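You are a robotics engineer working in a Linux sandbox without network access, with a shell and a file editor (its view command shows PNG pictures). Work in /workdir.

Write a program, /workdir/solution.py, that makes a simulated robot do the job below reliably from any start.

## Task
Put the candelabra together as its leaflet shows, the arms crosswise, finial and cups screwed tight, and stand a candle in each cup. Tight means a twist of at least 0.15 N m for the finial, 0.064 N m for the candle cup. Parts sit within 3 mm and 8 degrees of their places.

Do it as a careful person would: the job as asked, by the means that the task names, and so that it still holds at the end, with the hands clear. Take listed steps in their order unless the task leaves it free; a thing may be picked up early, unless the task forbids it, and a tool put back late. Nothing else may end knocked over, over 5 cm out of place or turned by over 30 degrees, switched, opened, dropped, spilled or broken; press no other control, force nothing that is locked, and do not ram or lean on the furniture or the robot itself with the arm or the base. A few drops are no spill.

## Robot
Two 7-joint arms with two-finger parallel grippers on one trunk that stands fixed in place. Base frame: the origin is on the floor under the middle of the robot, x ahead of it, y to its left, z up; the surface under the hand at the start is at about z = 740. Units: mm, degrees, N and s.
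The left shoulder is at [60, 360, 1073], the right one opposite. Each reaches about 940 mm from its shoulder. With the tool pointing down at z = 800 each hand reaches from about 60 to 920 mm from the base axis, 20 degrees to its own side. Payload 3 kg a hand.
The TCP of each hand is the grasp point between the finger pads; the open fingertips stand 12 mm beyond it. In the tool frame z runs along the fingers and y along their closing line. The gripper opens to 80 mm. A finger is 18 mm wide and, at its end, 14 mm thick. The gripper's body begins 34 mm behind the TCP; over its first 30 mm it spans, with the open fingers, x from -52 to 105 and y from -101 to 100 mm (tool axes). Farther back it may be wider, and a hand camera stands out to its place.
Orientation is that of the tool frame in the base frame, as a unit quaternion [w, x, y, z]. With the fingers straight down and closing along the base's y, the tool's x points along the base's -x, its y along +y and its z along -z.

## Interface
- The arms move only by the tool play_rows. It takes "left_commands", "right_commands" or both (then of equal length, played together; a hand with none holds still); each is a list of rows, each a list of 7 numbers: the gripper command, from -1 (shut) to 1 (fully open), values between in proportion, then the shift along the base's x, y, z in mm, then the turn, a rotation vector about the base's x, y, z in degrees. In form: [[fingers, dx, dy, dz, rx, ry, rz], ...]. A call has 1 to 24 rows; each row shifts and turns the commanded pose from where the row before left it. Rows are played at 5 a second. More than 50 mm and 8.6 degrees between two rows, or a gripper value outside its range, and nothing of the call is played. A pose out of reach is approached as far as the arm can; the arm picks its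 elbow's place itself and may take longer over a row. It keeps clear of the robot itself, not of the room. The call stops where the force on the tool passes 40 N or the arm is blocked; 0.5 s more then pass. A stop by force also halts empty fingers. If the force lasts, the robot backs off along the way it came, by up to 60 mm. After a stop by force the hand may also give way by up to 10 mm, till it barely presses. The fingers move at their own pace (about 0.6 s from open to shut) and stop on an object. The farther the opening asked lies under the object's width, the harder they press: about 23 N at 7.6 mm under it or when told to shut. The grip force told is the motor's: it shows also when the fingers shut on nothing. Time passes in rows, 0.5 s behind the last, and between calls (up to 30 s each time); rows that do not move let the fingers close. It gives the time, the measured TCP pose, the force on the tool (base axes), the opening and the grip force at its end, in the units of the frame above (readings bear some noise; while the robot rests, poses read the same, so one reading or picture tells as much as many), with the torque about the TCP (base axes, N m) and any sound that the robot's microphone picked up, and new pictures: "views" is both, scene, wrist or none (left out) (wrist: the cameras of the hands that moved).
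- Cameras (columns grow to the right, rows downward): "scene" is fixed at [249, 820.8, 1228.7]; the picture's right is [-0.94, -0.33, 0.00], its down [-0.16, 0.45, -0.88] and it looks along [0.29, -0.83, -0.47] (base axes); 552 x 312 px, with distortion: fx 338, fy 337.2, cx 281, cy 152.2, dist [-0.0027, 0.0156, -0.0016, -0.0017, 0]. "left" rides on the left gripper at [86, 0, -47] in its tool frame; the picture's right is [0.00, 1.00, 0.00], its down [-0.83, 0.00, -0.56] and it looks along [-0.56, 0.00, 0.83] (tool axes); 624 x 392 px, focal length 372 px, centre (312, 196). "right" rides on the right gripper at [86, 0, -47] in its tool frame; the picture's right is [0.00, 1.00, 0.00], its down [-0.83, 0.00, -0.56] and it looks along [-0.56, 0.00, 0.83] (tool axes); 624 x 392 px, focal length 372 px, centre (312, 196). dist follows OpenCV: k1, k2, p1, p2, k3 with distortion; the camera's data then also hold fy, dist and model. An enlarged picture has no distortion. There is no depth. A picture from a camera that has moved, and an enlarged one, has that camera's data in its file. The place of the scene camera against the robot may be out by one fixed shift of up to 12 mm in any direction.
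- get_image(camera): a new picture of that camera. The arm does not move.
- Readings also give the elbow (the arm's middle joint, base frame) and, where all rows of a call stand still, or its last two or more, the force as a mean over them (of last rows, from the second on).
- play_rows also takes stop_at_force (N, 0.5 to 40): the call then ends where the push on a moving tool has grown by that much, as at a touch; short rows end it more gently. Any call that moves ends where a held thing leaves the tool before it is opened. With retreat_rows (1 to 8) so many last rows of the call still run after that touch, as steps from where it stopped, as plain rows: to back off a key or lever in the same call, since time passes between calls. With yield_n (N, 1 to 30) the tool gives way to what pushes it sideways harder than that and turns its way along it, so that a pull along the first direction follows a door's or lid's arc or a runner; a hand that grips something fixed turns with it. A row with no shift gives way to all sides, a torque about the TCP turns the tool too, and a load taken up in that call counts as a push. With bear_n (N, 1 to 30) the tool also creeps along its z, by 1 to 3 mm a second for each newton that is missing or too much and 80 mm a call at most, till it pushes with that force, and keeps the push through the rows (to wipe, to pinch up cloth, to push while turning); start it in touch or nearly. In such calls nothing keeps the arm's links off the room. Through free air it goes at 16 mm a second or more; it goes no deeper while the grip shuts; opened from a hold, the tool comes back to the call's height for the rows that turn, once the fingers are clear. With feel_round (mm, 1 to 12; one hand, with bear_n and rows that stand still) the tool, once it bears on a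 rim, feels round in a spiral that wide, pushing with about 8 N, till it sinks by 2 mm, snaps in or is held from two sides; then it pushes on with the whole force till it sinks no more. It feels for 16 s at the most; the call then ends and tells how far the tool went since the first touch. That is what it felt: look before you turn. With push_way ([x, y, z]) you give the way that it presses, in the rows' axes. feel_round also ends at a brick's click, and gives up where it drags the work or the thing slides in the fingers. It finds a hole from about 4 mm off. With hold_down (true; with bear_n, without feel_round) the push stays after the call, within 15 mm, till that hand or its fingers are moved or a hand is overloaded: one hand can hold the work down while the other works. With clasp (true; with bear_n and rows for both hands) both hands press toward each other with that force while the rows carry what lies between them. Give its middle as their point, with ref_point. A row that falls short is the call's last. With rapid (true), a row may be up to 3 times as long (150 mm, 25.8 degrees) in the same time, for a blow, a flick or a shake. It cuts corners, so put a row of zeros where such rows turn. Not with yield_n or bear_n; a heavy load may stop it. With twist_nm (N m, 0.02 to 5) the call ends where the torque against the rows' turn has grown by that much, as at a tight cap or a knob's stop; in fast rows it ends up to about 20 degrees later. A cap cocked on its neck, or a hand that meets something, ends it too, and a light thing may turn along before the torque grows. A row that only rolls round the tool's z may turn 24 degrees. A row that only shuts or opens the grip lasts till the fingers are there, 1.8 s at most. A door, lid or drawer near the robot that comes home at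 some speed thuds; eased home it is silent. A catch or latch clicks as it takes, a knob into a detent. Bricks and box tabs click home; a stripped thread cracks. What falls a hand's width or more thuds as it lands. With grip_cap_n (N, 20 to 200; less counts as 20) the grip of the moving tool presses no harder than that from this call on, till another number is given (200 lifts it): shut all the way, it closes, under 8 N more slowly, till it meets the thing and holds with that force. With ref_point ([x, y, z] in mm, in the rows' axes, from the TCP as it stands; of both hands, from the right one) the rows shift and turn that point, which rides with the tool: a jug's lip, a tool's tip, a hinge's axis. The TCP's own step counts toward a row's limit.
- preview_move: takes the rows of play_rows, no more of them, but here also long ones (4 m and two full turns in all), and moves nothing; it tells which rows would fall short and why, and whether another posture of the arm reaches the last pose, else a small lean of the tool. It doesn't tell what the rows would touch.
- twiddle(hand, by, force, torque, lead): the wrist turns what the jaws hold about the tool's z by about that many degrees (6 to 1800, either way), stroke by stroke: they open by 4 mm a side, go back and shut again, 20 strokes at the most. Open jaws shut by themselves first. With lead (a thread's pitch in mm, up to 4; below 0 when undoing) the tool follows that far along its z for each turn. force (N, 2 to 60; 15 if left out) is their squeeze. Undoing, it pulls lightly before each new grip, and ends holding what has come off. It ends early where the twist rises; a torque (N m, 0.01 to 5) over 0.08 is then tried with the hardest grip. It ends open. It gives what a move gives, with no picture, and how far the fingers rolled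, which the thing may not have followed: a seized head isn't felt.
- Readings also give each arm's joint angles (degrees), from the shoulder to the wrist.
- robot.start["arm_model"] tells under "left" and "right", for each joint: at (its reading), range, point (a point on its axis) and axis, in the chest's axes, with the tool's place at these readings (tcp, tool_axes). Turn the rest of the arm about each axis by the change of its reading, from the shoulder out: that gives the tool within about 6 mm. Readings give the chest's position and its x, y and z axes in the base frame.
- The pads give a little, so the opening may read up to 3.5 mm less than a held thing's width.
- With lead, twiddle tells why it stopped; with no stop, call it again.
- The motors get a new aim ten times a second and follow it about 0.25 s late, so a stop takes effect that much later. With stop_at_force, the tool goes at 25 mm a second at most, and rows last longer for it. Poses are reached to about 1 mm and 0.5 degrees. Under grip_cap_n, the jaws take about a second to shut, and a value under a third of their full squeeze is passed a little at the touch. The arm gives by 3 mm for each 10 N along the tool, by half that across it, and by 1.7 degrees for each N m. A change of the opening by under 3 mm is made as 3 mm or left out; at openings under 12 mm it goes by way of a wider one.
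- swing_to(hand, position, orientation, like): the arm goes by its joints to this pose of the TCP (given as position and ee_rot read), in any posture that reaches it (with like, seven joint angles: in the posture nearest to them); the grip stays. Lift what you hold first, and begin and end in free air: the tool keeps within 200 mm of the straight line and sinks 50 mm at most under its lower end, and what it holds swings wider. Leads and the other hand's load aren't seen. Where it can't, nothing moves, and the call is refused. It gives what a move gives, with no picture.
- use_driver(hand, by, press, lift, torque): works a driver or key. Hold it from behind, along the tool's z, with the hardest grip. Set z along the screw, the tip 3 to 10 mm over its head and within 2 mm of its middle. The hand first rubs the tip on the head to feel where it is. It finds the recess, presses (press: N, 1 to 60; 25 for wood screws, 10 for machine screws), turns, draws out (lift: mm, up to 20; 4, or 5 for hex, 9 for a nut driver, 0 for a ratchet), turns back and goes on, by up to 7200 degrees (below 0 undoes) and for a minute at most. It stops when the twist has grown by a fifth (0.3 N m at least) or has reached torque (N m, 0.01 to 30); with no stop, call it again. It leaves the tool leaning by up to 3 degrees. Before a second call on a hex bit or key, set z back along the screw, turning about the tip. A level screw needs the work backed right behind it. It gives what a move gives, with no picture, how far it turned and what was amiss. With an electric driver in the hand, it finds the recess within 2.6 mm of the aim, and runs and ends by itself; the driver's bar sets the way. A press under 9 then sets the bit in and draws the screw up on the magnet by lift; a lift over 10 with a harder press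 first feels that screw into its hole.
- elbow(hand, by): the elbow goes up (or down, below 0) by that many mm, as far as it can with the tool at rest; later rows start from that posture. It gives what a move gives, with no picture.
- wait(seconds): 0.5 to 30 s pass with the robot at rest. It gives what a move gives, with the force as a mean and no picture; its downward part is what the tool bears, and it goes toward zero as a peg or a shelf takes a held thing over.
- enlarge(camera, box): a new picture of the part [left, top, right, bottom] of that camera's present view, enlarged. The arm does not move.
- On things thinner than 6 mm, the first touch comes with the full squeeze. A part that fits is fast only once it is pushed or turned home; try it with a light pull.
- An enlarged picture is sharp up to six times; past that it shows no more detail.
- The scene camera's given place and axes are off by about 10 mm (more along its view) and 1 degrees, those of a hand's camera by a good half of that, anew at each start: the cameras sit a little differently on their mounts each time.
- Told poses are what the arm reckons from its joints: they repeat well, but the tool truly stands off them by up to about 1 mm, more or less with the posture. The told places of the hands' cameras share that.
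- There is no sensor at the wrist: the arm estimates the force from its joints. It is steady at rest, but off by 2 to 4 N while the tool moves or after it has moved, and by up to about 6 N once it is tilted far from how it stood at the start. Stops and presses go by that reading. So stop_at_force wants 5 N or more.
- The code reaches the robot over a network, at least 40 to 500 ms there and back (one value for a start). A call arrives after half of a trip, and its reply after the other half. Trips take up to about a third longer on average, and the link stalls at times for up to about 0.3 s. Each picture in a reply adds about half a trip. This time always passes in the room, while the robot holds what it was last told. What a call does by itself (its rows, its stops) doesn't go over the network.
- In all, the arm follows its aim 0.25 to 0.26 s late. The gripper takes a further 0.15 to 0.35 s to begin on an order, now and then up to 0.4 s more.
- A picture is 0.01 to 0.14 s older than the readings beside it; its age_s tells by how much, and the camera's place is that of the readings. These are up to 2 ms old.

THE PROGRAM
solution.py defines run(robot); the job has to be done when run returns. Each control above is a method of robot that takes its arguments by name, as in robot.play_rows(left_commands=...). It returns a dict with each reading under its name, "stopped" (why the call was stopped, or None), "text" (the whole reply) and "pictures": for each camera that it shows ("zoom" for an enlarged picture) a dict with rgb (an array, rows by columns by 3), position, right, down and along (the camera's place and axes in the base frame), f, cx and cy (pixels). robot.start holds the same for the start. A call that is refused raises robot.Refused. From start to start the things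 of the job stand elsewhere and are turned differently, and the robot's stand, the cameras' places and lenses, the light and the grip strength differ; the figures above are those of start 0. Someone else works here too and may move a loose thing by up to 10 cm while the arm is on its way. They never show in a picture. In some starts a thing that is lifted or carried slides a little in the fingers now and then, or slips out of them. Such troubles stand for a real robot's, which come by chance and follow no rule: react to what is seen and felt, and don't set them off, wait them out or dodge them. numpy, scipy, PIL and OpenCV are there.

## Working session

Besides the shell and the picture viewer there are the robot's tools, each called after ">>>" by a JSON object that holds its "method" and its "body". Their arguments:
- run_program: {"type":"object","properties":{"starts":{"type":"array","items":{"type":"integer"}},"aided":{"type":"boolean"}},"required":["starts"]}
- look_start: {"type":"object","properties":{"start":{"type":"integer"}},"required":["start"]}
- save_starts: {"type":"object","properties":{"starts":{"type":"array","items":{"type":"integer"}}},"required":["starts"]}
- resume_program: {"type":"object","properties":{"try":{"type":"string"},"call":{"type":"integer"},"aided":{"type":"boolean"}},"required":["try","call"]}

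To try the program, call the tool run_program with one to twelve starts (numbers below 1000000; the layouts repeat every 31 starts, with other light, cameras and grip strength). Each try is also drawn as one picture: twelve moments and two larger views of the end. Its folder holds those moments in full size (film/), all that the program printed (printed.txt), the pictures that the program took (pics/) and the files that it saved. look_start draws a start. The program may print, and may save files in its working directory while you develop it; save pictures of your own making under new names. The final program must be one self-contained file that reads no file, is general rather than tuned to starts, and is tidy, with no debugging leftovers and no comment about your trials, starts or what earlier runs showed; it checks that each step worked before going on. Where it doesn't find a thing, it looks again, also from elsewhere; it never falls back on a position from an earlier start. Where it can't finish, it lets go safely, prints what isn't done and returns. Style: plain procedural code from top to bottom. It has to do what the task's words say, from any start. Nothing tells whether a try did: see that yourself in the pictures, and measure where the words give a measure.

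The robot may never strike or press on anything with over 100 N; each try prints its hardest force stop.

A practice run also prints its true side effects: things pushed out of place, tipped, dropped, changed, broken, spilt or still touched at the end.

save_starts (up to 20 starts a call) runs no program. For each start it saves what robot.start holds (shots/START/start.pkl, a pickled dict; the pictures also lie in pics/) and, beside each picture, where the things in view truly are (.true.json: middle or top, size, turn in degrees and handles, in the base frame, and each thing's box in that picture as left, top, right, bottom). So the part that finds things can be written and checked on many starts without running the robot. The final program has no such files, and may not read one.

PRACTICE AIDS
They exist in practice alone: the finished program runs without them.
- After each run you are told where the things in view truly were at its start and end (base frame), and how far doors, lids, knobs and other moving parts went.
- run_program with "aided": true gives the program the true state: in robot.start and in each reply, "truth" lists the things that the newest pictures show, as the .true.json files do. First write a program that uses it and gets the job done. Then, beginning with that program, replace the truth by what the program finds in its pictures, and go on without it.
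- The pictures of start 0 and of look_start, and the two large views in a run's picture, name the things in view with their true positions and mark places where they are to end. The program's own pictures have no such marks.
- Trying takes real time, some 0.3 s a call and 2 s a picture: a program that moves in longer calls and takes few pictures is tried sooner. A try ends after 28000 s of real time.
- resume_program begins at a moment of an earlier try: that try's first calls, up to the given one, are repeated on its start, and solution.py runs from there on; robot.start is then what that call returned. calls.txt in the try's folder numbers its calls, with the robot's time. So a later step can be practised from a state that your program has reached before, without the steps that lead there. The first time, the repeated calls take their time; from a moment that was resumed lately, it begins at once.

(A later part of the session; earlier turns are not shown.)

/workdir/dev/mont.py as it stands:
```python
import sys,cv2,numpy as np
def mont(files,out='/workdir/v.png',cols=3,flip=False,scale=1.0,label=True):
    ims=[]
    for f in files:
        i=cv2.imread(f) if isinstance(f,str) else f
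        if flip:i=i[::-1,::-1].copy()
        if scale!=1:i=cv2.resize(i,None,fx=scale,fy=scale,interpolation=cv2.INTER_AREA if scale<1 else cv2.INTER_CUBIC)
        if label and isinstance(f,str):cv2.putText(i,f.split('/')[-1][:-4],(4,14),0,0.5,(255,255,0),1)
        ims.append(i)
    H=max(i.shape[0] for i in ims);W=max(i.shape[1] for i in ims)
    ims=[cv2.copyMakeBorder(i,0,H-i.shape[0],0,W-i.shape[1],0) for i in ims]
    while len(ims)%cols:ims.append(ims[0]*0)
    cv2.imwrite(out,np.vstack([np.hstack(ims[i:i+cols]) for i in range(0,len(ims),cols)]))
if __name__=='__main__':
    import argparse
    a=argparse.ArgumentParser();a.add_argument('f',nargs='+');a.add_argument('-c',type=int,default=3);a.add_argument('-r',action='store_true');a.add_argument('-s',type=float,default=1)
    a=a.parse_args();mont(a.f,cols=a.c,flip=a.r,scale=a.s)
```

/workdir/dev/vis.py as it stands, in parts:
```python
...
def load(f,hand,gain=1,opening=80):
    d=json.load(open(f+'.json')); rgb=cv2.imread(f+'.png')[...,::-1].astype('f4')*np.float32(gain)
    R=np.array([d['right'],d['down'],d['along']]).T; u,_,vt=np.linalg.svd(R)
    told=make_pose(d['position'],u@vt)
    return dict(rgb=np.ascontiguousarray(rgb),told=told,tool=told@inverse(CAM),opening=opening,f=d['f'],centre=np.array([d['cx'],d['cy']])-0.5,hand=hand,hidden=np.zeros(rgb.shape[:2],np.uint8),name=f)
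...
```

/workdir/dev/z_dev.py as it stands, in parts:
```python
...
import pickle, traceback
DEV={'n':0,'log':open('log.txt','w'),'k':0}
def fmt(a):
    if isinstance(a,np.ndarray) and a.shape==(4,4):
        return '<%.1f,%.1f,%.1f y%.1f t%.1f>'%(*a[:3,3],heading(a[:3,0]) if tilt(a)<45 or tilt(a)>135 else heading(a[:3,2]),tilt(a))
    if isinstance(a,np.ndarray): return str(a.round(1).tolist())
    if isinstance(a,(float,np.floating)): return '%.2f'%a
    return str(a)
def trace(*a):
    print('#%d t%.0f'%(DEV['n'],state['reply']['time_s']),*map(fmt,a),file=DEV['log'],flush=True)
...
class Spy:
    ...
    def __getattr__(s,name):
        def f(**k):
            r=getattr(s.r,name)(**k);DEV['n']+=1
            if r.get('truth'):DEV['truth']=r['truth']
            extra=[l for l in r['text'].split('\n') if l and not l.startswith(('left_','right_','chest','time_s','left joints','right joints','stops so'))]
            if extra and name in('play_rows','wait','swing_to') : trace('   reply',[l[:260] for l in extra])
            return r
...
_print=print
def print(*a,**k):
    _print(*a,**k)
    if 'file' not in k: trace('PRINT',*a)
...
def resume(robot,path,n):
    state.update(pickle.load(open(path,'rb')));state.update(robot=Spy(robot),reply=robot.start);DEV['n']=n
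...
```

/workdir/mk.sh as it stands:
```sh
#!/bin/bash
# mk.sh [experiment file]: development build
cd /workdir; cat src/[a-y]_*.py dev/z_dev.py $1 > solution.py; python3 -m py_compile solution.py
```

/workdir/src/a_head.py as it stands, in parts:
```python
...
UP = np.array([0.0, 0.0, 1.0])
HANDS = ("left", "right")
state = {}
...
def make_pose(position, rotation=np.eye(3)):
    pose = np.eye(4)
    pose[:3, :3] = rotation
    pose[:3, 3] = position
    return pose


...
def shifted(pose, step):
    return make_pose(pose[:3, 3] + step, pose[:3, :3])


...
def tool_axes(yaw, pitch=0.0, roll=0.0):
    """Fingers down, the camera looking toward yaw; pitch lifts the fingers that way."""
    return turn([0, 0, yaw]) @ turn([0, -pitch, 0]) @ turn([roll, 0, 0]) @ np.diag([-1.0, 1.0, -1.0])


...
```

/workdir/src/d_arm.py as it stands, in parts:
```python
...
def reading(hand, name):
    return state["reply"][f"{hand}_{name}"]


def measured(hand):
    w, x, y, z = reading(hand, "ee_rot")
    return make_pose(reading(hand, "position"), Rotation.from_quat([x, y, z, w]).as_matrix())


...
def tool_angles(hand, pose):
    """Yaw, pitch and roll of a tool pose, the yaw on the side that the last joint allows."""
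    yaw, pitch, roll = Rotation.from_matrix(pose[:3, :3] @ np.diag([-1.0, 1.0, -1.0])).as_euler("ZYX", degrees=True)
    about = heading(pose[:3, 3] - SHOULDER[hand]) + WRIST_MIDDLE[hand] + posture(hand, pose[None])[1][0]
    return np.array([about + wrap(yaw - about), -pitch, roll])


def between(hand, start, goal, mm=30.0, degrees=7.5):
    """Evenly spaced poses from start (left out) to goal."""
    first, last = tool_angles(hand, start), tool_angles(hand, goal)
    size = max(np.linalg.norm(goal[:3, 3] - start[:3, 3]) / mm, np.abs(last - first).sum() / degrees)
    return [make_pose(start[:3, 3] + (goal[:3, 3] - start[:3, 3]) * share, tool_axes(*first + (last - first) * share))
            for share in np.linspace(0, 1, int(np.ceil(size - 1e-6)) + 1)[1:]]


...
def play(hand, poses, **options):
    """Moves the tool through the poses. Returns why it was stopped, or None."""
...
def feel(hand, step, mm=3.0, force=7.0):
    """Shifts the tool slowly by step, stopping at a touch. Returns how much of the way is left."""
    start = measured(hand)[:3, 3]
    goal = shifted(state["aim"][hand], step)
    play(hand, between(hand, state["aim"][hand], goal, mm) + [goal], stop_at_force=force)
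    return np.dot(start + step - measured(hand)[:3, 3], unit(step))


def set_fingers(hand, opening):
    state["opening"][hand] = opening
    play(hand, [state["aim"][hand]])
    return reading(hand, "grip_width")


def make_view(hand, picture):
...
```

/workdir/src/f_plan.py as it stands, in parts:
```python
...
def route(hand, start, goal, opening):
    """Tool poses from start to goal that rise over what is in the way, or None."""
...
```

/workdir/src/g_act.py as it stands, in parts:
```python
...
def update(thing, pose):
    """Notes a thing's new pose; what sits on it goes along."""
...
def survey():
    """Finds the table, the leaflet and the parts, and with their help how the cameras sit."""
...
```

>>> {"method": "run_program", "body": {"starts": [0,2,4,5], "aided": true}}

```text
start 0: the program ran to its end; ended at 244 s after 162 calls; force stops 0; side effects: none; picture: runs/019_start0/film.png
truly, at the start (base frame, mm): candelabra foot middle [473.0, -125.0, 813.0], turned 38.0 degrees; bell cover middle [663.0, 113.0, 758.0], turned -69.0 degrees; long arm middle [793.0, 25.0, 752.0], turned -80.0 degrees; black bead middle [414.0, 169.0, 758.0], turned -18.0 degrees; short arm middle [490.0, 376.0, 751.0], turned -131.0 degrees; collar middle [911.0, 216.0, 746.0], turned -116.0 degrees; votive candle middle [700.0, -264.0, 763.0], turned -98.0 degrees; votive candle middle [646.0, -329.0, 763.0], turned 46.0 degrees; votive candle middle [707.0, -431.0, 763.0], turned 80.0 degrees; votive candle middle [642.0, -516.0, 763.0], turned 11.0 degrees; finial middle [629.0, 307.0, 753.0], turned 16.0 degrees; candle cup middle [600.0, 27.0, 759.0], turned -20.0 degrees; candle cup middle [568.0, -259.0, 759.0], turned -1.0 degrees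; candle cup middle [425.0, -412.0, 759.0], turned -144.0 degrees; candle cup middle [767.0, -146.0, 759.0], turned -3.0 degrees
truly, at the end (base frame, mm): candelabra foot middle [473.0, -125.0, 813.0], turned 38.0 degrees; bell cover middle [663.0, 112.0, 758.0], turned -68.0 degrees; long arm middle [793.0, 25.0, 752.0], turned -80.0 degrees; black bead middle [414.0, 169.0, 758.0], turned -18.0 degrees; short arm middle [490.0, 376.0, 751.0], turned -131.0 degrees; collar middle [911.0, 216.0, 746.0], turned -116.0 degrees; votive candle middle [700.0, -264.0, 763.0], turned -98.0 degrees; votive candle middle [646.0, -329.0, 763.0], turned 46.0 degrees; votive candle middle [707.0, -431.0, 763.0], turned 80.0 degrees; votive candle middle [642.0, -516.0, 763.0], turned 11.0 degrees; finial middle [629.0, 307.0, 753.0], turned 16.0 degrees; candle cup middle [600.0, 27.0, 759.0], turned -20.0 degrees; candle cup middle [568.0, -259.0, 759.0], turned -1.0 degrees; candle cup middle [425.0, -412.0, 759.0], turned -144.0 degrees; candle cup middle [767.0, -146.0, 759.0], turned -3.0 degrees; candelabra leaflet middle [954.0, -40.0, 873.0], turned -90.0 degrees
setback: the long arm is not where it was seen
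setback: the long arm is not where it was seen
setback: the long arm is not where it was seen
setback: the long arm is not where it was seen
setback: the long arm is not where it was seen
Traceback (most recent call last):
  File "solution.py", line 1454, in run
    try: experiment(robot) if 'experiment' in globals() else _run(Spy(robot))
         ~~~~~~~~~~^^^^^^^
  File "solution.py", line 1475, in experiment
    persist(one,kind)
    ~~~~~~~^^^^^^^^^^
  File "solution.py", line 1368, in persist
    raise Setback("too many setbacks")
<run_path>.Setback: too many setbacks

start 2: the program ran to its end; ended at 535 s after 377 calls; force stops 1, the hardest at 40 N; side effects: none; picture: runs/019_start2/film.png
truly, at the start (base frame, mm): candelabra foot middle [501.0, 171.0, 813.0], turned -179.0 degrees; bell cover middle [715.0, -22.0, 758.0], turned -119.0 degrees; long arm middle [697.0, 181.0, 752.0], turned -90.0 degrees; black bead middle [773.0, 359.0, 758.0], turned 75.0 degrees; short arm middle [615.0, 123.0, 751.0], turned -90.0 degrees; collar middle [639.0, 413.0, 746.0], turned 131.0 degrees; votive candle middle [674.0, -173.0, 763.0], turned -31.0 degrees; votive candle middle [540.0, -201.0, 763.0], turned -160.0 degrees; votive candle middle [603.0, -336.0, 763.0], turned 108.0 degrees; votive candle middle [518.0, -409.0, 763.0], turned -28.0 degrees; finial middle [611.0, 273.0, 753.0], turned 123.0 degrees; candle cup middle [570.0, -23.0, 759.0], turned -74.0 degrees; candle cup middle [695.0, -403.0, 759.0], turned -133.0 degrees; candle cup middle [679.0, -478.0, 759.0], turned 93.0 degrees; candle cup middle [586.0, -136.0, 759.0], turned -5.0 degrees; candelabra leaflet middle [951.0, -58.0, 873.0], turned -90.0 degrees
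truly, at the end (base frame, mm): candelabra foot middle [491.0, 153.0, 813.0], turned -180.0 degrees; bell cover middle [716.0, -22.0, 758.0], turned -119.0 degrees; long arm middle [695.0, 180.0, 752.0], turned -90.0 degrees; black bead middle [772.0, 358.0, 758.0], turned 69.0 degrees; short arm middle [418.0, -21.0, 751.0], turned -61.0 degrees; collar middle [638.0, 412.0, 746.0], turned 133.0 degrees; votive candle middle [674.0, -173.0, 763.0], turned -31.0 degrees; votive candle middle [541.0, -203.0, 763.0], turned -160.0 degrees; votive candle middle [603.0, -336.0, 763.0], turned 108.0 degrees; votive candle middle [518.0, -409.0, 763.0], turned -28.0 degrees; finial middle [622.0, 299.0, 764.0], turned 135.0 degrees; candle cup middle [569.0, -23.0, 759.0], turned -74.0 degrees; candle cup middle [695.0, -403.0, 759.0], turned -133.0 degrees; candle cup middle [679.0, -478.0, 759.0], turned 93.0 degrees; candle cup middle [586.0, -136.0, 759.0], turned -5.0 degrees
setback: stopped in row 3 (left hand): the force on the tool passed its limit at 40 N (the readings are from after the stop); the commanded pose is now the measured one
setback: the bell cover is not where it was seen
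setback: the finial slipped out of the fingers

start 4: the program ran to its end; ended at 110 s after 65 calls; force stops 0; side effects: none; picture: runs/019_start4/film.png
truly, at the start (base frame, mm): candelabra foot middle [792.0, -81.0, 813.0], turned 101.0 degrees; bell cover middle [810.0, 152.0, 758.0], turned -56.0 degrees; long arm middle [534.0, -30.0, 752.0], turned 106.0 degrees; black bead middle [669.0, -61.0, 758.0], turned 52.0 degrees; short arm middle [687.0, 108.0, 751.0], turned -100.0 degrees; collar middle [803.0, 243.0, 746.0], turned 169.0 degrees; votive candle middle [626.0, -259.0, 763.0], turned 118.0 degrees; votive candle middle [690.0, -408.0, 763.0], turned -20.0 degrees; votive candle middle [549.0, -473.0, 763.0], turned 48.0 degrees; votive candle middle [750.0, -234.0, 763.0], turned -102.0 degrees; finial middle [481.0, 196.0, 753.0], turned -12.0 degrees; candle cup middle [766.0, 41.0, 759.0], turned 94.0 degrees; candle cup middle [791.0, -405.0, 759.0], turned 56.0 degrees; candle cup middle [780.0, -305.0, 759.0], turned -55.0 degrees; candle cup middle [489.0, -202.0, 759.0], turned 163.0 degrees
truly, at the end (base frame, mm): candelabra foot middle [792.0, -81.0, 813.0], turned 101.0 degrees; bell cover middle [810.0, 152.0, 758.0], turned -56.0 degrees; long arm middle [534.0, -30.0, 752.0], turned 106.0 degrees; black bead middle [669.0, -61.0, 758.0], turned 52.0 degrees; short arm middle [687.0, 108.0, 751.0], turned -100.0 degrees; collar middle [803.0, 243.0, 746.0], turned 169.0 degrees; votive candle middle [626.0, -259.0, 763.0], turned 118.0 degrees; votive candle middle [690.0, -408.0, 763.0], turned -20.0 degrees; votive candle middle [549.0, -473.0, 763.0], turned 48.0 degrees; votive candle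 middle [750.0, -234.0, 763.0], turned -102.0 degrees; finial middle [481.0, 196.0, 753.0], turned -12.0 degrees; candle cup middle [766.0, 41.0, 759.0], turned 94.0 degrees; candle cup middle [791.0, -405.0, 759.0], turned 56.0 degrees; candle cup middle [780.0, -305.0, 759.0], turned -55.0 degrees; candle cup middle [489.0, -202.0, 759.0], turned 163.0 degrees
setback: stopped in row 3 (right hand): the arm was blocked; the commanded pose is now the measured one
setback: stopped in row 2 (right hand): the arm was blocked (forearm on something outside); the commanded pose is now the measured one
setback: stopped in row 4 (right hand): the arm was blocked (forearm on something outside); the commanded pose is now the measured one
setback: stopped in row 4 (right hand): the arm was blocked (forearm on something outside); the commanded pose is now the measured one
setback: stopped in row 2 (right hand): the arm was blocked; the commanded pose is now the measured one
Traceback (most recent call last):
  File "solution.py", line 1454, in run
    try: experiment(robot) if 'experiment' in globals() else _run(Spy(robot))
         ~~~~~~~~~~^^^^^^^
  File "solution.py", line 1462, in experiment
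    survey();persist(prepare_site);checkpoint('site')
             ~~~~~~~^^^^^^^^^^^^^^
  File "solution.py", line 1368, in persist
    raise Setback("too many setbacks")
<run_path>.Setback: too many setbacks

start 5: the program ran to its end; ended at 504 s after 328 calls; force stops 0; side effects: none; picture: runs/019_start5/film.png
truly, at the start (base frame, mm): candelabra foot middle [719.0, -6.0, 813.0], turned -36.0 degrees; bell cover middle [490.0, 229.0, 758.0], turned 161.0 degrees; long arm middle [818.0, 299.0, 752.0], turned -122.0 degrees; black bead middle [548.0, -60.0, 758.0], turned -18.0 degrees; short arm middle [565.0, 366.0, 751.0], turned 36.0 degrees; collar middle [717.0, 143.0, 746.0], turned 140.0 degrees; votive candle middle [845.0, -371.0, 763.0], turned -62.0 degrees; votive candle middle [526.0, -209.0, 763.0], turned -57.0 degrees; votive candle middle [778.0, -389.0, 763.0], turned 178.0 degrees; votive candle middle [597.0, -184.0, 763.0], turned -91.0 degrees; finial middle [642.0, 161.0, 753.0], turned -106.0 degrees; candle cup middle [780.0, -297.0, 759.0], turned 57.0 degrees; candle cup middle [362.0, -117.0, 759.0], turned 137.0 degrees; candle cup middle [713.0, -461.0, 759.0], turned -102.0 degrees; candle cup middle [414.0, -419.0, 759.0], turned 118.0 degrees
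truly, at the end (base frame, mm): candelabra foot middle [506.0, 30.0, 813.0], turned 0.0 degrees; bell cover middle [491.0, 228.0, 758.0], turned 159.0 degrees; long arm middle [817.0, 299.0, 752.0], turned -122.0 degrees; black bead middle [547.0, -61.0, 758.0], turned -18.0 degrees; short arm middle [566.0, 366.0, 751.0], turned 36.0 degrees; collar middle [718.0, 143.0, 746.0], turned 140.0 degrees; votive candle middle [845.0, -371.0, 763.0], turned -62.0 degrees; votive candle middle [526.0, -209.0, 763.0], turned -57.0 degrees; votive candle middle [778.0, -389.0, 763.0], turned 178.0 degrees; votive candle middle [597.0, -186.0, 763.0], turned -92.0 degrees; finial middle [640.0, 180.0, 764.0], turned 149.0 degrees; candle cup middle [780.0, -297.0, 759.0], turned 57.0 degrees; candle cup middle [363.0, -120.0, 759.0], turned 136.0 degrees; candle cup middle [713.0, -461.0, 759.0], turned -102.0 degrees; candle cup middle [414.0, -419.0, 759.0], turned 118.0 degrees
```

```bash
cd /workdir; for s in 0 2 4 5; do echo == $s; grep -v "hover\|width\|elbow" runs/019_start$s/log.txt | cut -c1-200; done; cat runs/019_start*/log.txt | grep elbow | awk '{print $4,$5,$6}' | sort -k3 -n | tail -5
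```

```text
== 0
#49 t64 site <473.1,-125.7,740.0 y42.2 t0.0>
#80 t128 CHECKPOINT site
#80 t128   truth a foot[473, -125] y38 t0 z740.0
#99 t157 truth held bell cover [1.3, -0.4, -0.1] 0
#101 t159    reply ["stopped in row 12 (left hand): the force on the tool changed by as much as was asked; the commanded pose now lies on the row's line, as far along as the tool got"]
#103 t165 shift long arm left [-51.8, 30.0, 0.0] <720.0,280.0,740.0 y100.2 t0.0>
#109 t173 PRINT setback: the long arm is not where it was seen
#119 t186 shift long arm left [-51.8, 30.0, -0.0] <720.0,280.0,740.0 y100.2 t0.0>
#123 t192 PRINT setback: the long arm is not where it was seen
#132 t204 shift long arm left [-51.9, 30.0, -0.0] <720.0,280.0,740.0 y100.1 t0.0>
#136 t209 PRINT setback: the long arm is not where it was seen
#145 t221 shift long arm left [-51.9, 30.0, 0.0] <720.0,280.0,740.0 y100.1 t0.0>
#149 t227 PRINT setback: the long arm is not where it was seen
#158 t238 shift long arm left [-51.8, 30.0, 0.0] <720.0,280.0,740.0 y100.2 t0.0>
#162 t244 PRINT setback: the long arm is not where it was seen
== 2
#52 t66 site <490.0,150.0,740.0 y0.0 t0.0>
#52 t66 shift short arm left [-89.7, -0.0, 0.0] <420.0,-20.0,740.0 y120.3 t0.0>
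#68 t105 grip short arm [0.64, 0.78, 0.77] <-0.0,-0.1,18.8 y-1.0 t178.5> <-0.4,-0.0,14.4 y0.1 t179.7>
#72 t108    reply ["stopped in row 7 (left hand): the force on the tool changed by as much as was asked; the commanded pose now lies on the row's line, as far along as the tool got"]
#72 t110 set down short arm 3.20
#74 t112 shift post left [-78.1, -0.0, 0.0] <490.0,150.0,740.0 y-0.0 t0.0>
#85 t124    reply ['stopped in row 3 (left hand): the force on the tool passed its limit at 40 N (the readings are from after the stop); the commanded pose is now the measured one']
#85 t125 PRINT setback: stopped in row 3 (left hand): the force on the tool passed its limit at 40 N (the readings are from after the stop); the commanded pose is now the measured one
#93 t136 site <490.0,150.0,740.0 y0.0 t0.0>
#93 t136 shift post left [-87.3, -0.0, 0.0] <490.0,150.0,740.0 y0.0 t0.0>
#107 t151 grip post [0.96, 0.99, 1.0] <-0.3,-0.6,119.9 y90.1 t179.8> <0.2,-0.3,119.9 y90.1 t179.8>
#111 t154    reply ["stopped in row 7 (left hand): the force on the tool changed by as much as was asked; the commanded pose now lies on the row's line, as far along as the tool got"]
#111 t156 set down post 1.70
#144 t205 CHECKPOINT site
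#144 t205   truth a foot[491, 153] y-180 t0 z740.0
#147 t209 PRINT setback: the bell cover is not where it was seen
#171 t239 truth held bell cover [1.2, 2.1, 0.3] 0
#193 t272 truth held long arm [-0.2, -0.8, -0.2] 1
#214 t298 truth held black bead [0.2, 2.3, -0.1] 0
#236 t328 truth held short arm [-0.7, 0.7, 0.2] 0
#238 t330    reply ["stopped in row 10 (left hand): the force on the tool changed by as much as was asked; the commanded pose now lies on the row's line, as far along as the tool got"]
#258 t357 truth held collar [-0.8, 1.1, 0.2] 1
#262 t364 shift finial left [-56.5, -0.0, 0.0] <595.6,298.5,754.4 y3.5 t91.8>
#274 t384    reply ['stopped in row 8 (left hand): the held thing left the tool; the commanded pose is now the measured one']
#274 t386 PRINT setback: the finial slipped out of the fingers
#286 t401 shift finial left [-180.2, 30.0, 0.0] <620.0,300.0,740.0 y-30.9 t0.0>
#305 t435 grip finial [0.48, 0.46, 0.25] <-24.3,0.0,16.6 y-0.0 t119.0> <-23.0,0.0,16.6 y-0.0 t119.0>
#308 t439 set down finial 0.80
#329 t464 truth held finial [0.3, 1.1, 0.3] 0
#349 t491 truth held candle cup [1.0, 0.8, 0.1] 0
#370 t522 truth held votive candle [1.3, -0.7, -0.4] 0
== 4
#52 t75 site <490.0,0.0,740.0 y0.0 t0.0>
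#52 t75 shift long arm right [106.2, -0.0, 0.0] <400.0,-220.0,740.0 y106.2 t0.0>
#53 t75    reply ['the right forearm leant on something, up to 29 N', 'stopped in row 3 (right hand): the arm was blocked; the commanded pose is now the measured one']
#53 t93 PRINT setback: stopped in row 3 (right hand): the arm was blocked; the commanded pose is now the measured one
#54 t93    reply ['the right forearm leant on something, up to 7 N']
#55 t94    reply ['the right forearm leant on something, up to 23 N']
#56 t95    reply ['the right forearm leant on something, up to 40 N', 'hardest press of base, trunk or arm so far: 39 N', 'stopped in row 2 (right hand): the arm was blocked (forearm on something outs
#56 t97 PRINT setback: stopped in row 2 (right hand): the arm was blocked (forearm on something outside); the commanded pose is now the measured one
#57 t97    reply ['hardest press of base, trunk or arm so far: 39 N']
#58 t98    reply ['hardest press of base, trunk or arm so far: 39 N']
#59 t99    reply ['the right forearm leant on something, up to 84 N', 'hardest press of base, trunk or arm so far: 84 N', 'stopped in row 4 (right hand): the arm was blocked (forearm on something outs
#59 t102 PRINT setback: stopped in row 4 (right hand): the arm was blocked (forearm on something outside); the commanded pose is now the measured one
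#60 t102    reply ['hardest press of base, trunk or arm so far: 84 N']
#61 t103    reply ['hardest press of base, trunk or arm so far: 84 N']
#62 t104    reply ['the right forearm leant on something, up to 21 N', 'hardest press of base, trunk or arm so far: 84 N', 'stopped in row 4 (right hand): the arm was blocked (forearm on something out
#62 t106 PRINT setback: stopped in row 4 (right hand): the arm was blocked (forearm on something outside); the commanded pose is now the measured one
#63 t106    reply ['the right forearm leant on something, up to 9 N', 'hardest press of base, trunk or arm so far: 84 N']
#64 t106    reply ['the right forearm leant on something, up to 30 N', 'hardest press of base, trunk or arm so far: 84 N']
#65 t108    reply ['the right forearm leant on something, up to 41 N', 'hardest press of base, trunk or arm so far: 84 N', 'stopped in row 2 (right hand): the arm was blocked; the commanded pose is no
#65 t110 PRINT setback: stopped in row 2 (right hand): the arm was blocked; the commanded pose is now the measured one
== 5
#52 t68 site <520.0,30.0,740.0 y0.0 t0.0>
#52 t68 shift post right [-32.8, -0.0, 0.0] <520.0,30.0,740.0 y90.0 t0.0>
#66 t103 grip post [0.48, 0.53, 0.53] <-11.3,-0.0,120.2 y89.9 t179.9> <-0.1,0.2,120.2 y89.9 t179.9>
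#70 t106    reply ["stopped in row 8 (right hand): the force on the tool changed by as much as was asked; the commanded pose now lies on the row's line, as far along as the tool got"]
#70 t108 set down post 1.10
#104 t164 CHECKPOINT site
#104 t164   truth a foot[506, 30] y0 t0 z740.0
#125 t196 truth held bell cover [2.9, 0.3, -0.1] 0
#145 t224 truth held long arm [1.2, 1.6, 0.1] 0
#168 t260 truth held black bead [-1.4, 1.7, 0.7] 0
#191 t293 truth held short arm [1.7, 1.1, -0.0] 0
#212 t322 truth held collar [1.6, 0.9, -0.2] 0
#216 t331 shift finial left [73.3, -0.0, 0.0] <633.0,136.6,755.4 y73.3 t93.4>
#230 t352 grip finial [0.93, 1.0, 1.0] <29.7,-0.0,-2.2 y179.9 t86.6> <28.4,-0.0,-2.2 y179.9 t86.6>
#234 t355    reply ["stopped in row 8 (left hand): the force on the tool changed by as much as was asked; the commanded pose now lies on the row's line, as far along as the tool got"]
#234 t358 set down finial 1.40
#236 t360 shift finial left [-106.7, 30.0, 0.0] <640.0,180.0,740.0 y-46.8 t0.0>
#252 t392 grip finial [0.43, 0.43, 0.43] <-25.0,-0.0,16.2 y0.0 t116.8> <-24.7,-0.0,16.2 y0.0 t116.8>
#256 t396    reply ["stopped in row 8 (left hand): the force on the tool changed by as much as was asked; the commanded pose now lies on the row's line, as far along as the tool got"]
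#256 t398 set down finial 2.90
#276 t423 truth held finial [0.5, 2.0, -0.1] 0
#278 t425    reply ["stopped in row 12 (left hand): the force on the tool changed by as much as was asked; the commanded pose now lies on the row's line, as far along as the tool got"]
#300 t461 truth held candle cup [-0.5, 0.1, -0.5] 0
#321 t489 truth held votive candle [0.9, -0.0, 0.3] 0
10.50 10.50 10.50
10.50 10.50 10.50
-12.80 -12.80 12.99
-12.80 -12.80 12.99
-12.90 -12.80 12.99
```

```bash
cd /workdir; grep elbow runs/019_start4/log.txt; sed -n 40,56p runs/019_start4/calls.txt; grep -n "" runs/019_start2/log.txt | sed -n 8,24p | cut -c1-200; cat runs/019_start*/log.txt | grep elbow | awk '{d=$6; if (d>3) n++; t++} END {print n,t}'; ls runs/019_start4/film runs/019_start2/pics | head -80 | tr '\n' ' '
```

```text
#6 t10 elbow -14.50 0.10 0.12
#10 t15 elbow 10.10 10.10 10.10
#11 t16 elbow 10.10 10.10 10.10
#12 t18 elbow 10.10 10.10 10.10
#16 t23 elbow 19.50 1.20 1.20
#26 t38 elbow 37.60 19.00 0.22
#27 t40 elbow 19.00 2.10 2.29
#38 t54 elbow 13.30 1.20 1.20
#48 t69 elbow 37.60 19.20 0.51
#49 t71 elbow 19.20 1.80 1.99
40 55.9 s get_image
41 59.3 s play_rows
42 60.6 s wait
43 60.8 s get_image
44 62.8 s play_rows
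45 64.1 s wait
46 64.3 s get_image
47 67.8 s play_rows
48 69.3 s swing_to
49 70.7 s swing_to
50 72.0 s wait
51 72.2 s get_image
52 75.2 s play_rows
53 92.9 s play_rows
54 93.9 s play_rows
55 95.2 s play_rows
56 97.1 s play_rows
8:#47 t60 elbow 44.00 32.60 0.54
9:#48 t61 elbow 32.60 16.90 0.60
10:#49 t62 elbow 16.90 1.70 1.70
11:#52 t66 site <490.0,150.0,740.0 y0.0 t0.0>
12:#52 t66 shift short arm left [-89.7, -0.0, 0.0] <420.0,-20.0,740.0 y120.3 t0.0>
13:#54 t89 elbow -25.30 -10.80 2.40
14:#55 t90 elbow -10.80 0.20 0.70
15:#57 t92 hover short arm <614.4,121.5,740.0 y90.2 t0.0> <614.6,121.6,740.0 y90.3 t0.0>
16:#62 t98 width short arm 24.80 27.30
17:#68 t105 grip short arm [0.64, 0.78, 0.77] <-0.0,-0.1,18.8 y-1.0 t178.5> <-0.4,-0.0,14.4 y0.1 t179.7>
18:#72 t108    reply ["stopped in row 7 (left hand): the force on the tool changed by as much as was asked; the commanded pose now lies on the row's line, as far along as the tool got"]
19:#72 t110 set down short arm 3.20
20:#74 t112 shift post left [-78.1, -0.0, 0.0] <490.0,150.0,740.0 y-0.0 t0.0>
21:#77 t116 hover post <500.7,168.9,740.0 y2.7 t0.0> <500.4,169.5,740.0 y11.9 t0.0>
22:#82 t123 width post 10.10 27.40
23:#85 t124    reply ['stopped in row 3 (left hand): the force on the tool passed its limit at 40 N (the readings are from after the stop); the commanded pose is now the measured one']
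24:#85 t125 PRINT setback: stopped in row 3 (left hand): the force on the tool passed its limit at 40 N (the readings are from after the stop); the commanded pose is now the measured one
16 89
runs/019_start2/pics: 000_left.json 000_left.png 000_right.json 000_right.png 000_scene.json 000_scene.png 009_left.json 009_left.png 013_left.json 013_left.png 018_left.json 018_left.png 021_left.json 021_left.png 025_left.json 025_left.png 031_left.json 031_left.png 036_right.json 036_right.png 040_right.json 040_right.png 043_right.json 043_right.png 050_right.json 050_right.png 054_right.json 054_right.png 061_right.json 061_right.png 069_left.json 069_left.png 078_left.json 078_left.png 083_left.json 083_left.png 093_left.json 093_left.png 102_left.json 102_left.png 109_left.json 109_left.png 112_left.json 112_left.png 116_left.json 116_left.png 124_left.json 124_left.png 128_left.json 128_left.png 138_left.json 138_left.png 142_left.json 142_left.png 145_left.json 145_left.png 148_left.json 148_left.png 157_right.json 157_right.png 160_right.json 160_right.png 166_right.json 166_right.png 170_right.json 170_right.png 173_right.json 173_right.png 180_right.json 180_right.png 183_right.json 183_right.png 187_right.json 187_right.png 192_right.json 192_right.png 196_right.json 196_right.png 200_right.json 
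```

View /workdir/runs/019_start4/film.png

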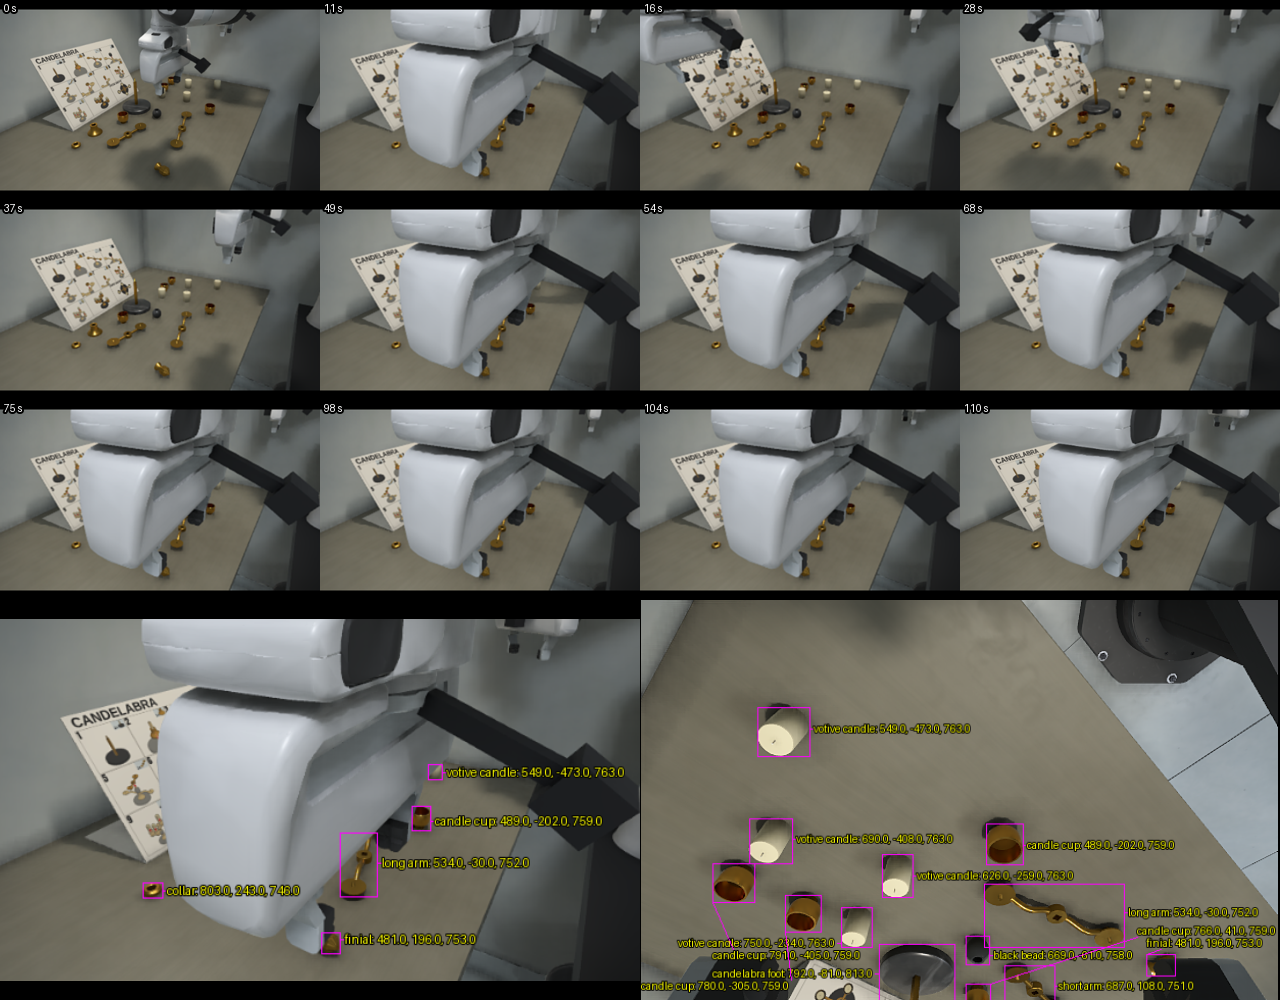

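```bash
cd /workdir; python3 - <<'E'
p='dev/z_dev.py';s=open(p).read()
s=s.replace("DEV={'n':0,","DEV={'j':open('joints.txt','w'),'n':0,")
s=s.replace("            if r.get('truth')","""            if name not in('get_image','wait'):
                for h in HANDS:
                    if k.get('hand')==h or h+'_commands' in k:
                        w,x,y,z=r[h+'_ee_rot'];P=make_pose(r[h+'_position'],Rotation.from_quat([x,y,z,w]).as_matrix())
                        _print(DEV['n'],name[:5],h[0],'%.0f'%r['time_s'],fmt(P[:3,3]),fmt(tool_angles(h,P)),'e',np.round(r[h+'_elbow']).astype(int).tolist(),'j',np.round(r[h+'_joint angles']).astype(int).tolist(),'F',r[h+'_ft_force'],r[h+'_ft_torque'][2],'w',r[h+'_grip_width'],file=DEV['j'],flush=True)
            if r.get('truth')""")
open(p,'w').write(s)
E
cat > dev/e13.py <<'E'
def experiment(robot):
    r=Spy(robot)
    state.update(robot=r, reply=robot.start, model=robot.start["arm_model"], things=[], held={}, gain={}, doubt=9.0, mount={hand: np.eye(4) for hand in HANDS}, opening={hand: 80 for hand in HANDS})
    state["aim"] = {hand: measured(hand) for hand in HANDS}
    for hand in HANDS: make_view(hand, robot.start["pictures"][hand])
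    survey();print(state['table'])
    p=route('right',state['aim']['right'],make_pose([534,-30,814],tool_axes(106)),52)
    for q in p[:10]:
        trace(q[:3,3],tool_angles('right',q));
        if play('right',[q]):break
E
./mk.sh dev/e13.py
```

```text
(no output)
```

>>> {"method": "run_program", "body": {"starts": [4], "aided": true}}

```text
start 4: the program ran to its end; ended at 86 s after 51 calls; force stops 0; side effects: none; picture: runs/020_start4/film.png
truly, at the start (base frame, mm): candelabra foot middle [792.0, -81.0, 813.0], turned 101.0 degrees; bell cover middle [810.0, 152.0, 758.0], turned -56.0 degrees; long arm middle [534.0, -30.0, 752.0], turned 106.0 degrees; black bead middle [669.0, -61.0, 758.0], turned 52.0 degrees; short arm middle [687.0, 108.0, 751.0], turned -100.0 degrees; collar middle [803.0, 243.0, 746.0], turned 169.0 degrees; votive candle middle [626.0, -259.0, 763.0], turned 118.0 degrees; votive candle middle [690.0, -408.0, 763.0], turned -20.0 degrees; votive candle middle [549.0, -473.0, 763.0], turned 48.0 degrees; votive candle middle [750.0, -234.0, 763.0], turned -102.0 degrees; finial middle [481.0, 196.0, 753.0], turned -12.0 degrees; candle cup middle [766.0, 41.0, 759.0], turned 94.0 degrees; candle cup middle [791.0, -405.0, 759.0], turned 56.0 degrees; candle cup middle [780.0, -305.0, 759.0], turned -55.0 degrees; candle cup middle [489.0, -202.0, 759.0], turned 163.0 degrees
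truly, at the end (base frame, mm): candelabra foot middle [792.0, -81.0, 813.0], turned 101.0 degrees; bell cover middle [810.0, 152.0, 758.0], turned -56.0 degrees; long arm middle [534.0, -30.0, 752.0], turned 106.0 degrees; black bead middle [669.0, -61.0, 758.0], turned 52.0 degrees; short arm middle [687.0, 108.0, 751.0], turned -100.0 degrees; collar middle [803.0, 243.0, 746.0], turned 169.0 degrees; votive candle middle [626.0, -259.0, 763.0], turned 118.0 degrees; votive candle middle [690.0, -408.0, 763.0], turned -20.0 degrees; votive candle middle [549.0, -473.0, 763.0], turned 48.0 degrees; votive candle middle [750.0, -234.0, 763.0], turned -102.0 degrees; finial middle [481.0, 196.0, 753.0], turned -12.0 degrees; candle cup middle [766.0, 41.0, 759.0], turned 94.0 degrees; candle cup middle [791.0, -405.0, 759.0], turned 56.0 degrees; candle cup middle [780.0, -305.0, 759.0], turned -55.0 degrees; candle cup middle [489.0, -202.0, 759.0], turned 163.0 degrees
{'right': np.float64(-600.0), 'left': np.float64(540.0), 'front': np.float64(300.0)}
```

```bash
cd /workdir; cut -c1-150 runs/020_start4/joints.txt | grep " r "; tail -14 runs/020_start4/log.txt | cut -c1-150
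```

```text
3 play_ r 5 [506.2, -379.1, 1080.1] [-0.1, -0.1, -0.0] e [43, -358, 1399] j [-3, -18, 1, 136, 0, 61, -2] F [0.3, -0.3, -1.0] -0.01 w 80.0
4 play_ r 7 [320.1, -420.1, 1080.3] [-0.2, -0.0, 0.0] e [-152, -337, 1321] j [-8, -55, -4, 162, -4, 73, -9] F [-0.7, 0.5, -0.7] -0.01 w 80.0
28 play_ r 41 [320.7, -420.1, 1080.3] [-0.2, -0.1, -0.0] e [-151, -337, 1321] j [-8, -55, -4, 162, -4, 73, -9] F [-1.3, -0.4, 0.0] -0.06 w 80.0
31 play_ r 45 [620.2, -339.7, 1079.5] [-0.1, -0.2, -0.0] e [153, -357, 1386] j [-1, 2, 3, 115, 0, 64, 2] F [-0.4, 0.1, -0.4] -0.17 w 80.0
34 play_ r 49 [640.3, -89.8, 1080.1] [-0.1, -0.1, -0.0] e [217, -304, 1354] j [13, 16, 13, 96, -4, 68, 28] F [-1.0, 0.7, -0.2] -0.1 w 80.0
35 swing r 50 [639.9, -89.8, 1079.8] [-0.1, -0.1, -0.0] e [212, -294, 1355] j [22, 16, 4, 96, -1, 68, 26] F [0.7, 1.2, -0.3] -0.02 w 80.0
38 play_ r 55 [619.8, -219.4, 1080.4] [90.2, -0.0, 0.0] e [165, -336, 1381] j [9, 5, 6, 111, 0, 64, -76] F [-0.4, 0.5, 0.9] -0.12 w 80.0
41 play_ r 59 [439.3, -299.8, 1079.9] [90.0, 0.2, 0.0] e [-22, -376, 1389] j [10, -29, -1, 146, 0, 63, -80] F [-1.3, -0.2, -1.0] 0.08 w 80.0
44 play_ r 64 [359.1, -59.5, 1080.3] [0.0, -0.1, 0.1] e [-31, -320, 1384] j [5, -27, 36, 140, 18, 64, 30] F [-0.4, -1.1, 0.5] 0.01 w 80.0
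45 swing r 66 [360.2, -60.0, 1080.1] [0.1, 0.0, 0.1] e [2, -359, 1394] j [25, -23, 18, 140, 8, 62, 38] F [0.7, 0.0, -0.2] 0.04 w 80.0
46 swing r 67 [359.8, -59.5, 1079.8] [0.2, 0.0, 0.1] e [29, -386, 1397] j [44, -22, 2, 140, 1, 62, 44] F [-0.4, 0.9, 0.1] 0.0 w 80.0
49 play_ r 72 [319.3, -419.7, 1080.0] [0.1, -0.1, 0.2] e [-158, -471, 1289] j [18, -61, -26, 161, -23, 78, 10] F [-0.4, 0.6, -0.1] -0.08 w 80.0
50 play_ r 85 [332.6, -396.1, 1055.5] [6.3, -0.1, 0.1] e [-138, -480, 1304] j [22, -58, -27, 163, -24, 73, 8] F [0.2, 0.6, -0.3] 0.02 w 80.0
51 play_ r 86 [334.2, -394.9, 1056.1] [6.9, 0.0, 0.2] e [-136, -481, 1304] j [22, -58, -27, 163, -24, 73, 7] F [-1.3, -0.2, -1.1] -0.09 w 80.0
#6 t10 elbow -14.50 -0.10 0.10
#13 t19 elbow 19.30 0.50 0.50
#23 t34 elbow 37.00 18.60 0.35
#24 t36 elbow 18.60 2.20 2.20
#35 t50 elbow 13.30 3.60 3.60
#45 t66 elbow 36.30 18.30 0.29
#46 t67 elbow 18.30 1.50 1.50
#49 t72 PRINT {'right': np.float64(-600.0), 'left': np.float64(540.0), 'front': np.float64(300.0)}
#49 t72 [333.0, -396.4, 1056.0] [6.4, -0.0, 0.0]
#50 t85 [345.9, -372.7, 1032.0] [12.8, -0.0, 0.0]
#51 t85    reply ['the right forearm leant on something, up to 14 N', 'stopped in row 1 (right hand): the arm was blocked; the commanded pose is now t
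```

```bash
cd /workdir; cat > dev/e14.py <<'E'
def experiment(robot):
    resume(robot,'/workdir/runs/019_start2/held_84.pkl',84) if 0 else None
    st,_=pickle.load(open('/workdir/runs/019_start2/held_84.pkl','rb'));state.update(st);state.update(robot=Spy(robot),reply=robot.start)
    h='left'
    trace(measured(h),reading(h,'ft_force'))
    for i in range(7):
        play(h,[shifted(state['aim'][h],UP*3)]*2)
        trace(measured(h),reading(h,'ft_force'),reading(h,'ft_torque'))
    state['robot'].get_image(camera='scene');trace([(t['name'],t['centre'],t['tilt']) for t in DEV['truth'] if 'foot' in t['name']])
    set_fingers(h,0)
    play(h,[shifted(state['aim'][h],-UP*20)]*2)
    for mm in (5,10,10):
        g=shifted(state['aim'][h],UP*20);play(h,between(h,state['aim'][h],g,mm)+[g]);trace(mm,measured(h),reading(h,'ft_force'))
        feel(h,-UP*20)
E
./mk.sh dev/e14.py; ls runs/019_start2/*.pkl | head -5;  python3 dev/mont.py -c 2 runs/019_start2/pics/1{09,12,16}_left.png runs/019_start2/pics/102_left.png
```

```text
runs/019_start2/air_171.pkl
runs/019_start2/air_193.pkl
runs/019_start2/air_214.pkl
runs/019_start2/air_236.pkl
runs/019_start2/air_258.pkl
```

>>> {"method": "resume_program", "body": {"try": "runs/019_start2", "call": 84, "aided": true}}

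```text
start 2: the program ran to its end; ended at 143 s after 16 calls; force stops 0; side effects: cb foot is still touched; picture: runs/021_start2/film.png
truly, at the start (base frame, mm): candelabra foot middle [501.0, 171.0, 813.0], turned -179.0 degrees; bell cover middle [715.0, -22.0, 758.0], turned -119.0 degrees; long arm middle [697.0, 181.0, 752.0], turned -90.0 degrees; black bead middle [773.0, 359.0, 758.0], turned 75.0 degrees; short arm middle [615.0, 123.0, 751.0], turned -90.0 degrees; collar middle [639.0, 413.0, 746.0], turned 131.0 degrees; votive candle middle [674.0, -173.0, 763.0], turned -31.0 degrees; votive candle middle [540.0, -201.0, 763.0], turned -160.0 degrees; votive candle middle [603.0, -336.0, 763.0], turned 108.0 degrees; votive candle middle [518.0, -409.0, 763.0], turned -28.0 degrees; finial middle [611.0, 273.0, 753.0], turned 123.0 degrees; candle cup middle [570.0, -23.0, 759.0], turned -74.0 degrees; candle cup middle [695.0, -403.0, 759.0], turned -133.0 degrees; candle cup middle [679.0, -478.0, 759.0], turned 93.0 degrees; candle cup middle [586.0, -136.0, 759.0], turned -5.0 degrees; candelabra leaflet middle [951.0, -58.0, 873.0], turned -90.0 degrees
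truly, at the end (base frame, mm): candelabra foot middle [500.0, 171.0, 813.0], turned -177.0 degrees; bell cover middle [715.0, -22.0, 758.0], turned -119.0 degrees; long arm middle [697.0, 181.0, 752.0], turned -90.0 degrees; black bead middle [773.0, 359.0, 758.0], turned 75.0 degrees; short arm middle [419.0, -20.0, 751.0], turned -60.0 degrees; collar middle [639.0, 413.0, 746.0], turned 131.0 degrees; votive candle middle [674.0, -173.0, 763.0], turned -31.0 degrees; votive candle middle [540.0, -201.0, 763.0], turned -160.0 degrees; votive candle middle [603.0, -336.0, 763.0], turned 108.0 degrees; votive candle middle [518.0, -409.0, 763.0], turned -28.0 degrees; finial middle [611.0, 273.0, 753.0], turned 123.0 degrees; candle cup middle [570.0, -23.0, 759.0], turned -74.0 degrees; candle cup middle [695.0, -403.0, 759.0], turned -133.0 degrees; candle cup middle [679.0, -478.0, 759.0], turned 93.0 degrees; candle cup middle [586.0, -136.0, 759.0], turned -5.0 degrees
```

```bash
cd /workdir; cat runs/021_start2/log.txt | cut -c1-200
```

```text
#0 t124 <500.0,169.4,860.4 y92.7 t179.8> [-0.6, 1.4, -0.7]
#1 t125 <500.1,168.7,860.7 y92.8 t179.7> [-1.5, 0.7, -6.6] [-0.17, -0.04, 0.08]
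#2 t126 <500.5,168.6,863.3 y92.8 t179.9> [-0.7, -1.2, -8.6] [0.06, 0.08, -0.12]
#3 t127 <499.8,168.3,871.2 y92.8 t179.9> [-6.2, 2.0, 2.2] [-0.15, -0.27, 0.05]
#4 t128 <500.0,169.1,871.4 y92.8 t179.7> [-1.5, 1.5, -8.1] [-0.24, -0.1, -0.06]
#5 t129 <500.2,169.1,874.8 y92.8 t179.9> [0.0, 1.6, -8.2] [-0.23, -0.01, -0.13]
#6 t130 <499.9,169.3,877.8 y92.8 t179.9> [0.1, 0.4, -9.9] [-0.1, 0.0, -0.1]
#7 t131 <500.0,169.3,880.6 y92.8 t179.7> [-0.9, 1.8, -10.1] [-0.13, -0.09, -0.22]
#8 t131 [('candelabra foot', [500.0, 171.0, 822.0], 0)]
#11 t134 5 <500.4,168.9,881.1 y92.8 t179.7> [-1.7, 1.8, -9.2]
#12 t134    reply ["stopped in row 6 (left hand): the force on the tool changed by as much as was asked; the commanded pose now lies on the row's line, as far along as the tool got"]
#13 t137 10 <500.2,168.6,889.7 y92.8 t179.9> [-1.3, 0.1, -8.1]
#15 t140 10 <500.0,168.9,888.5 y92.8 t179.9> [-1.6, 1.3, -8.5]
```

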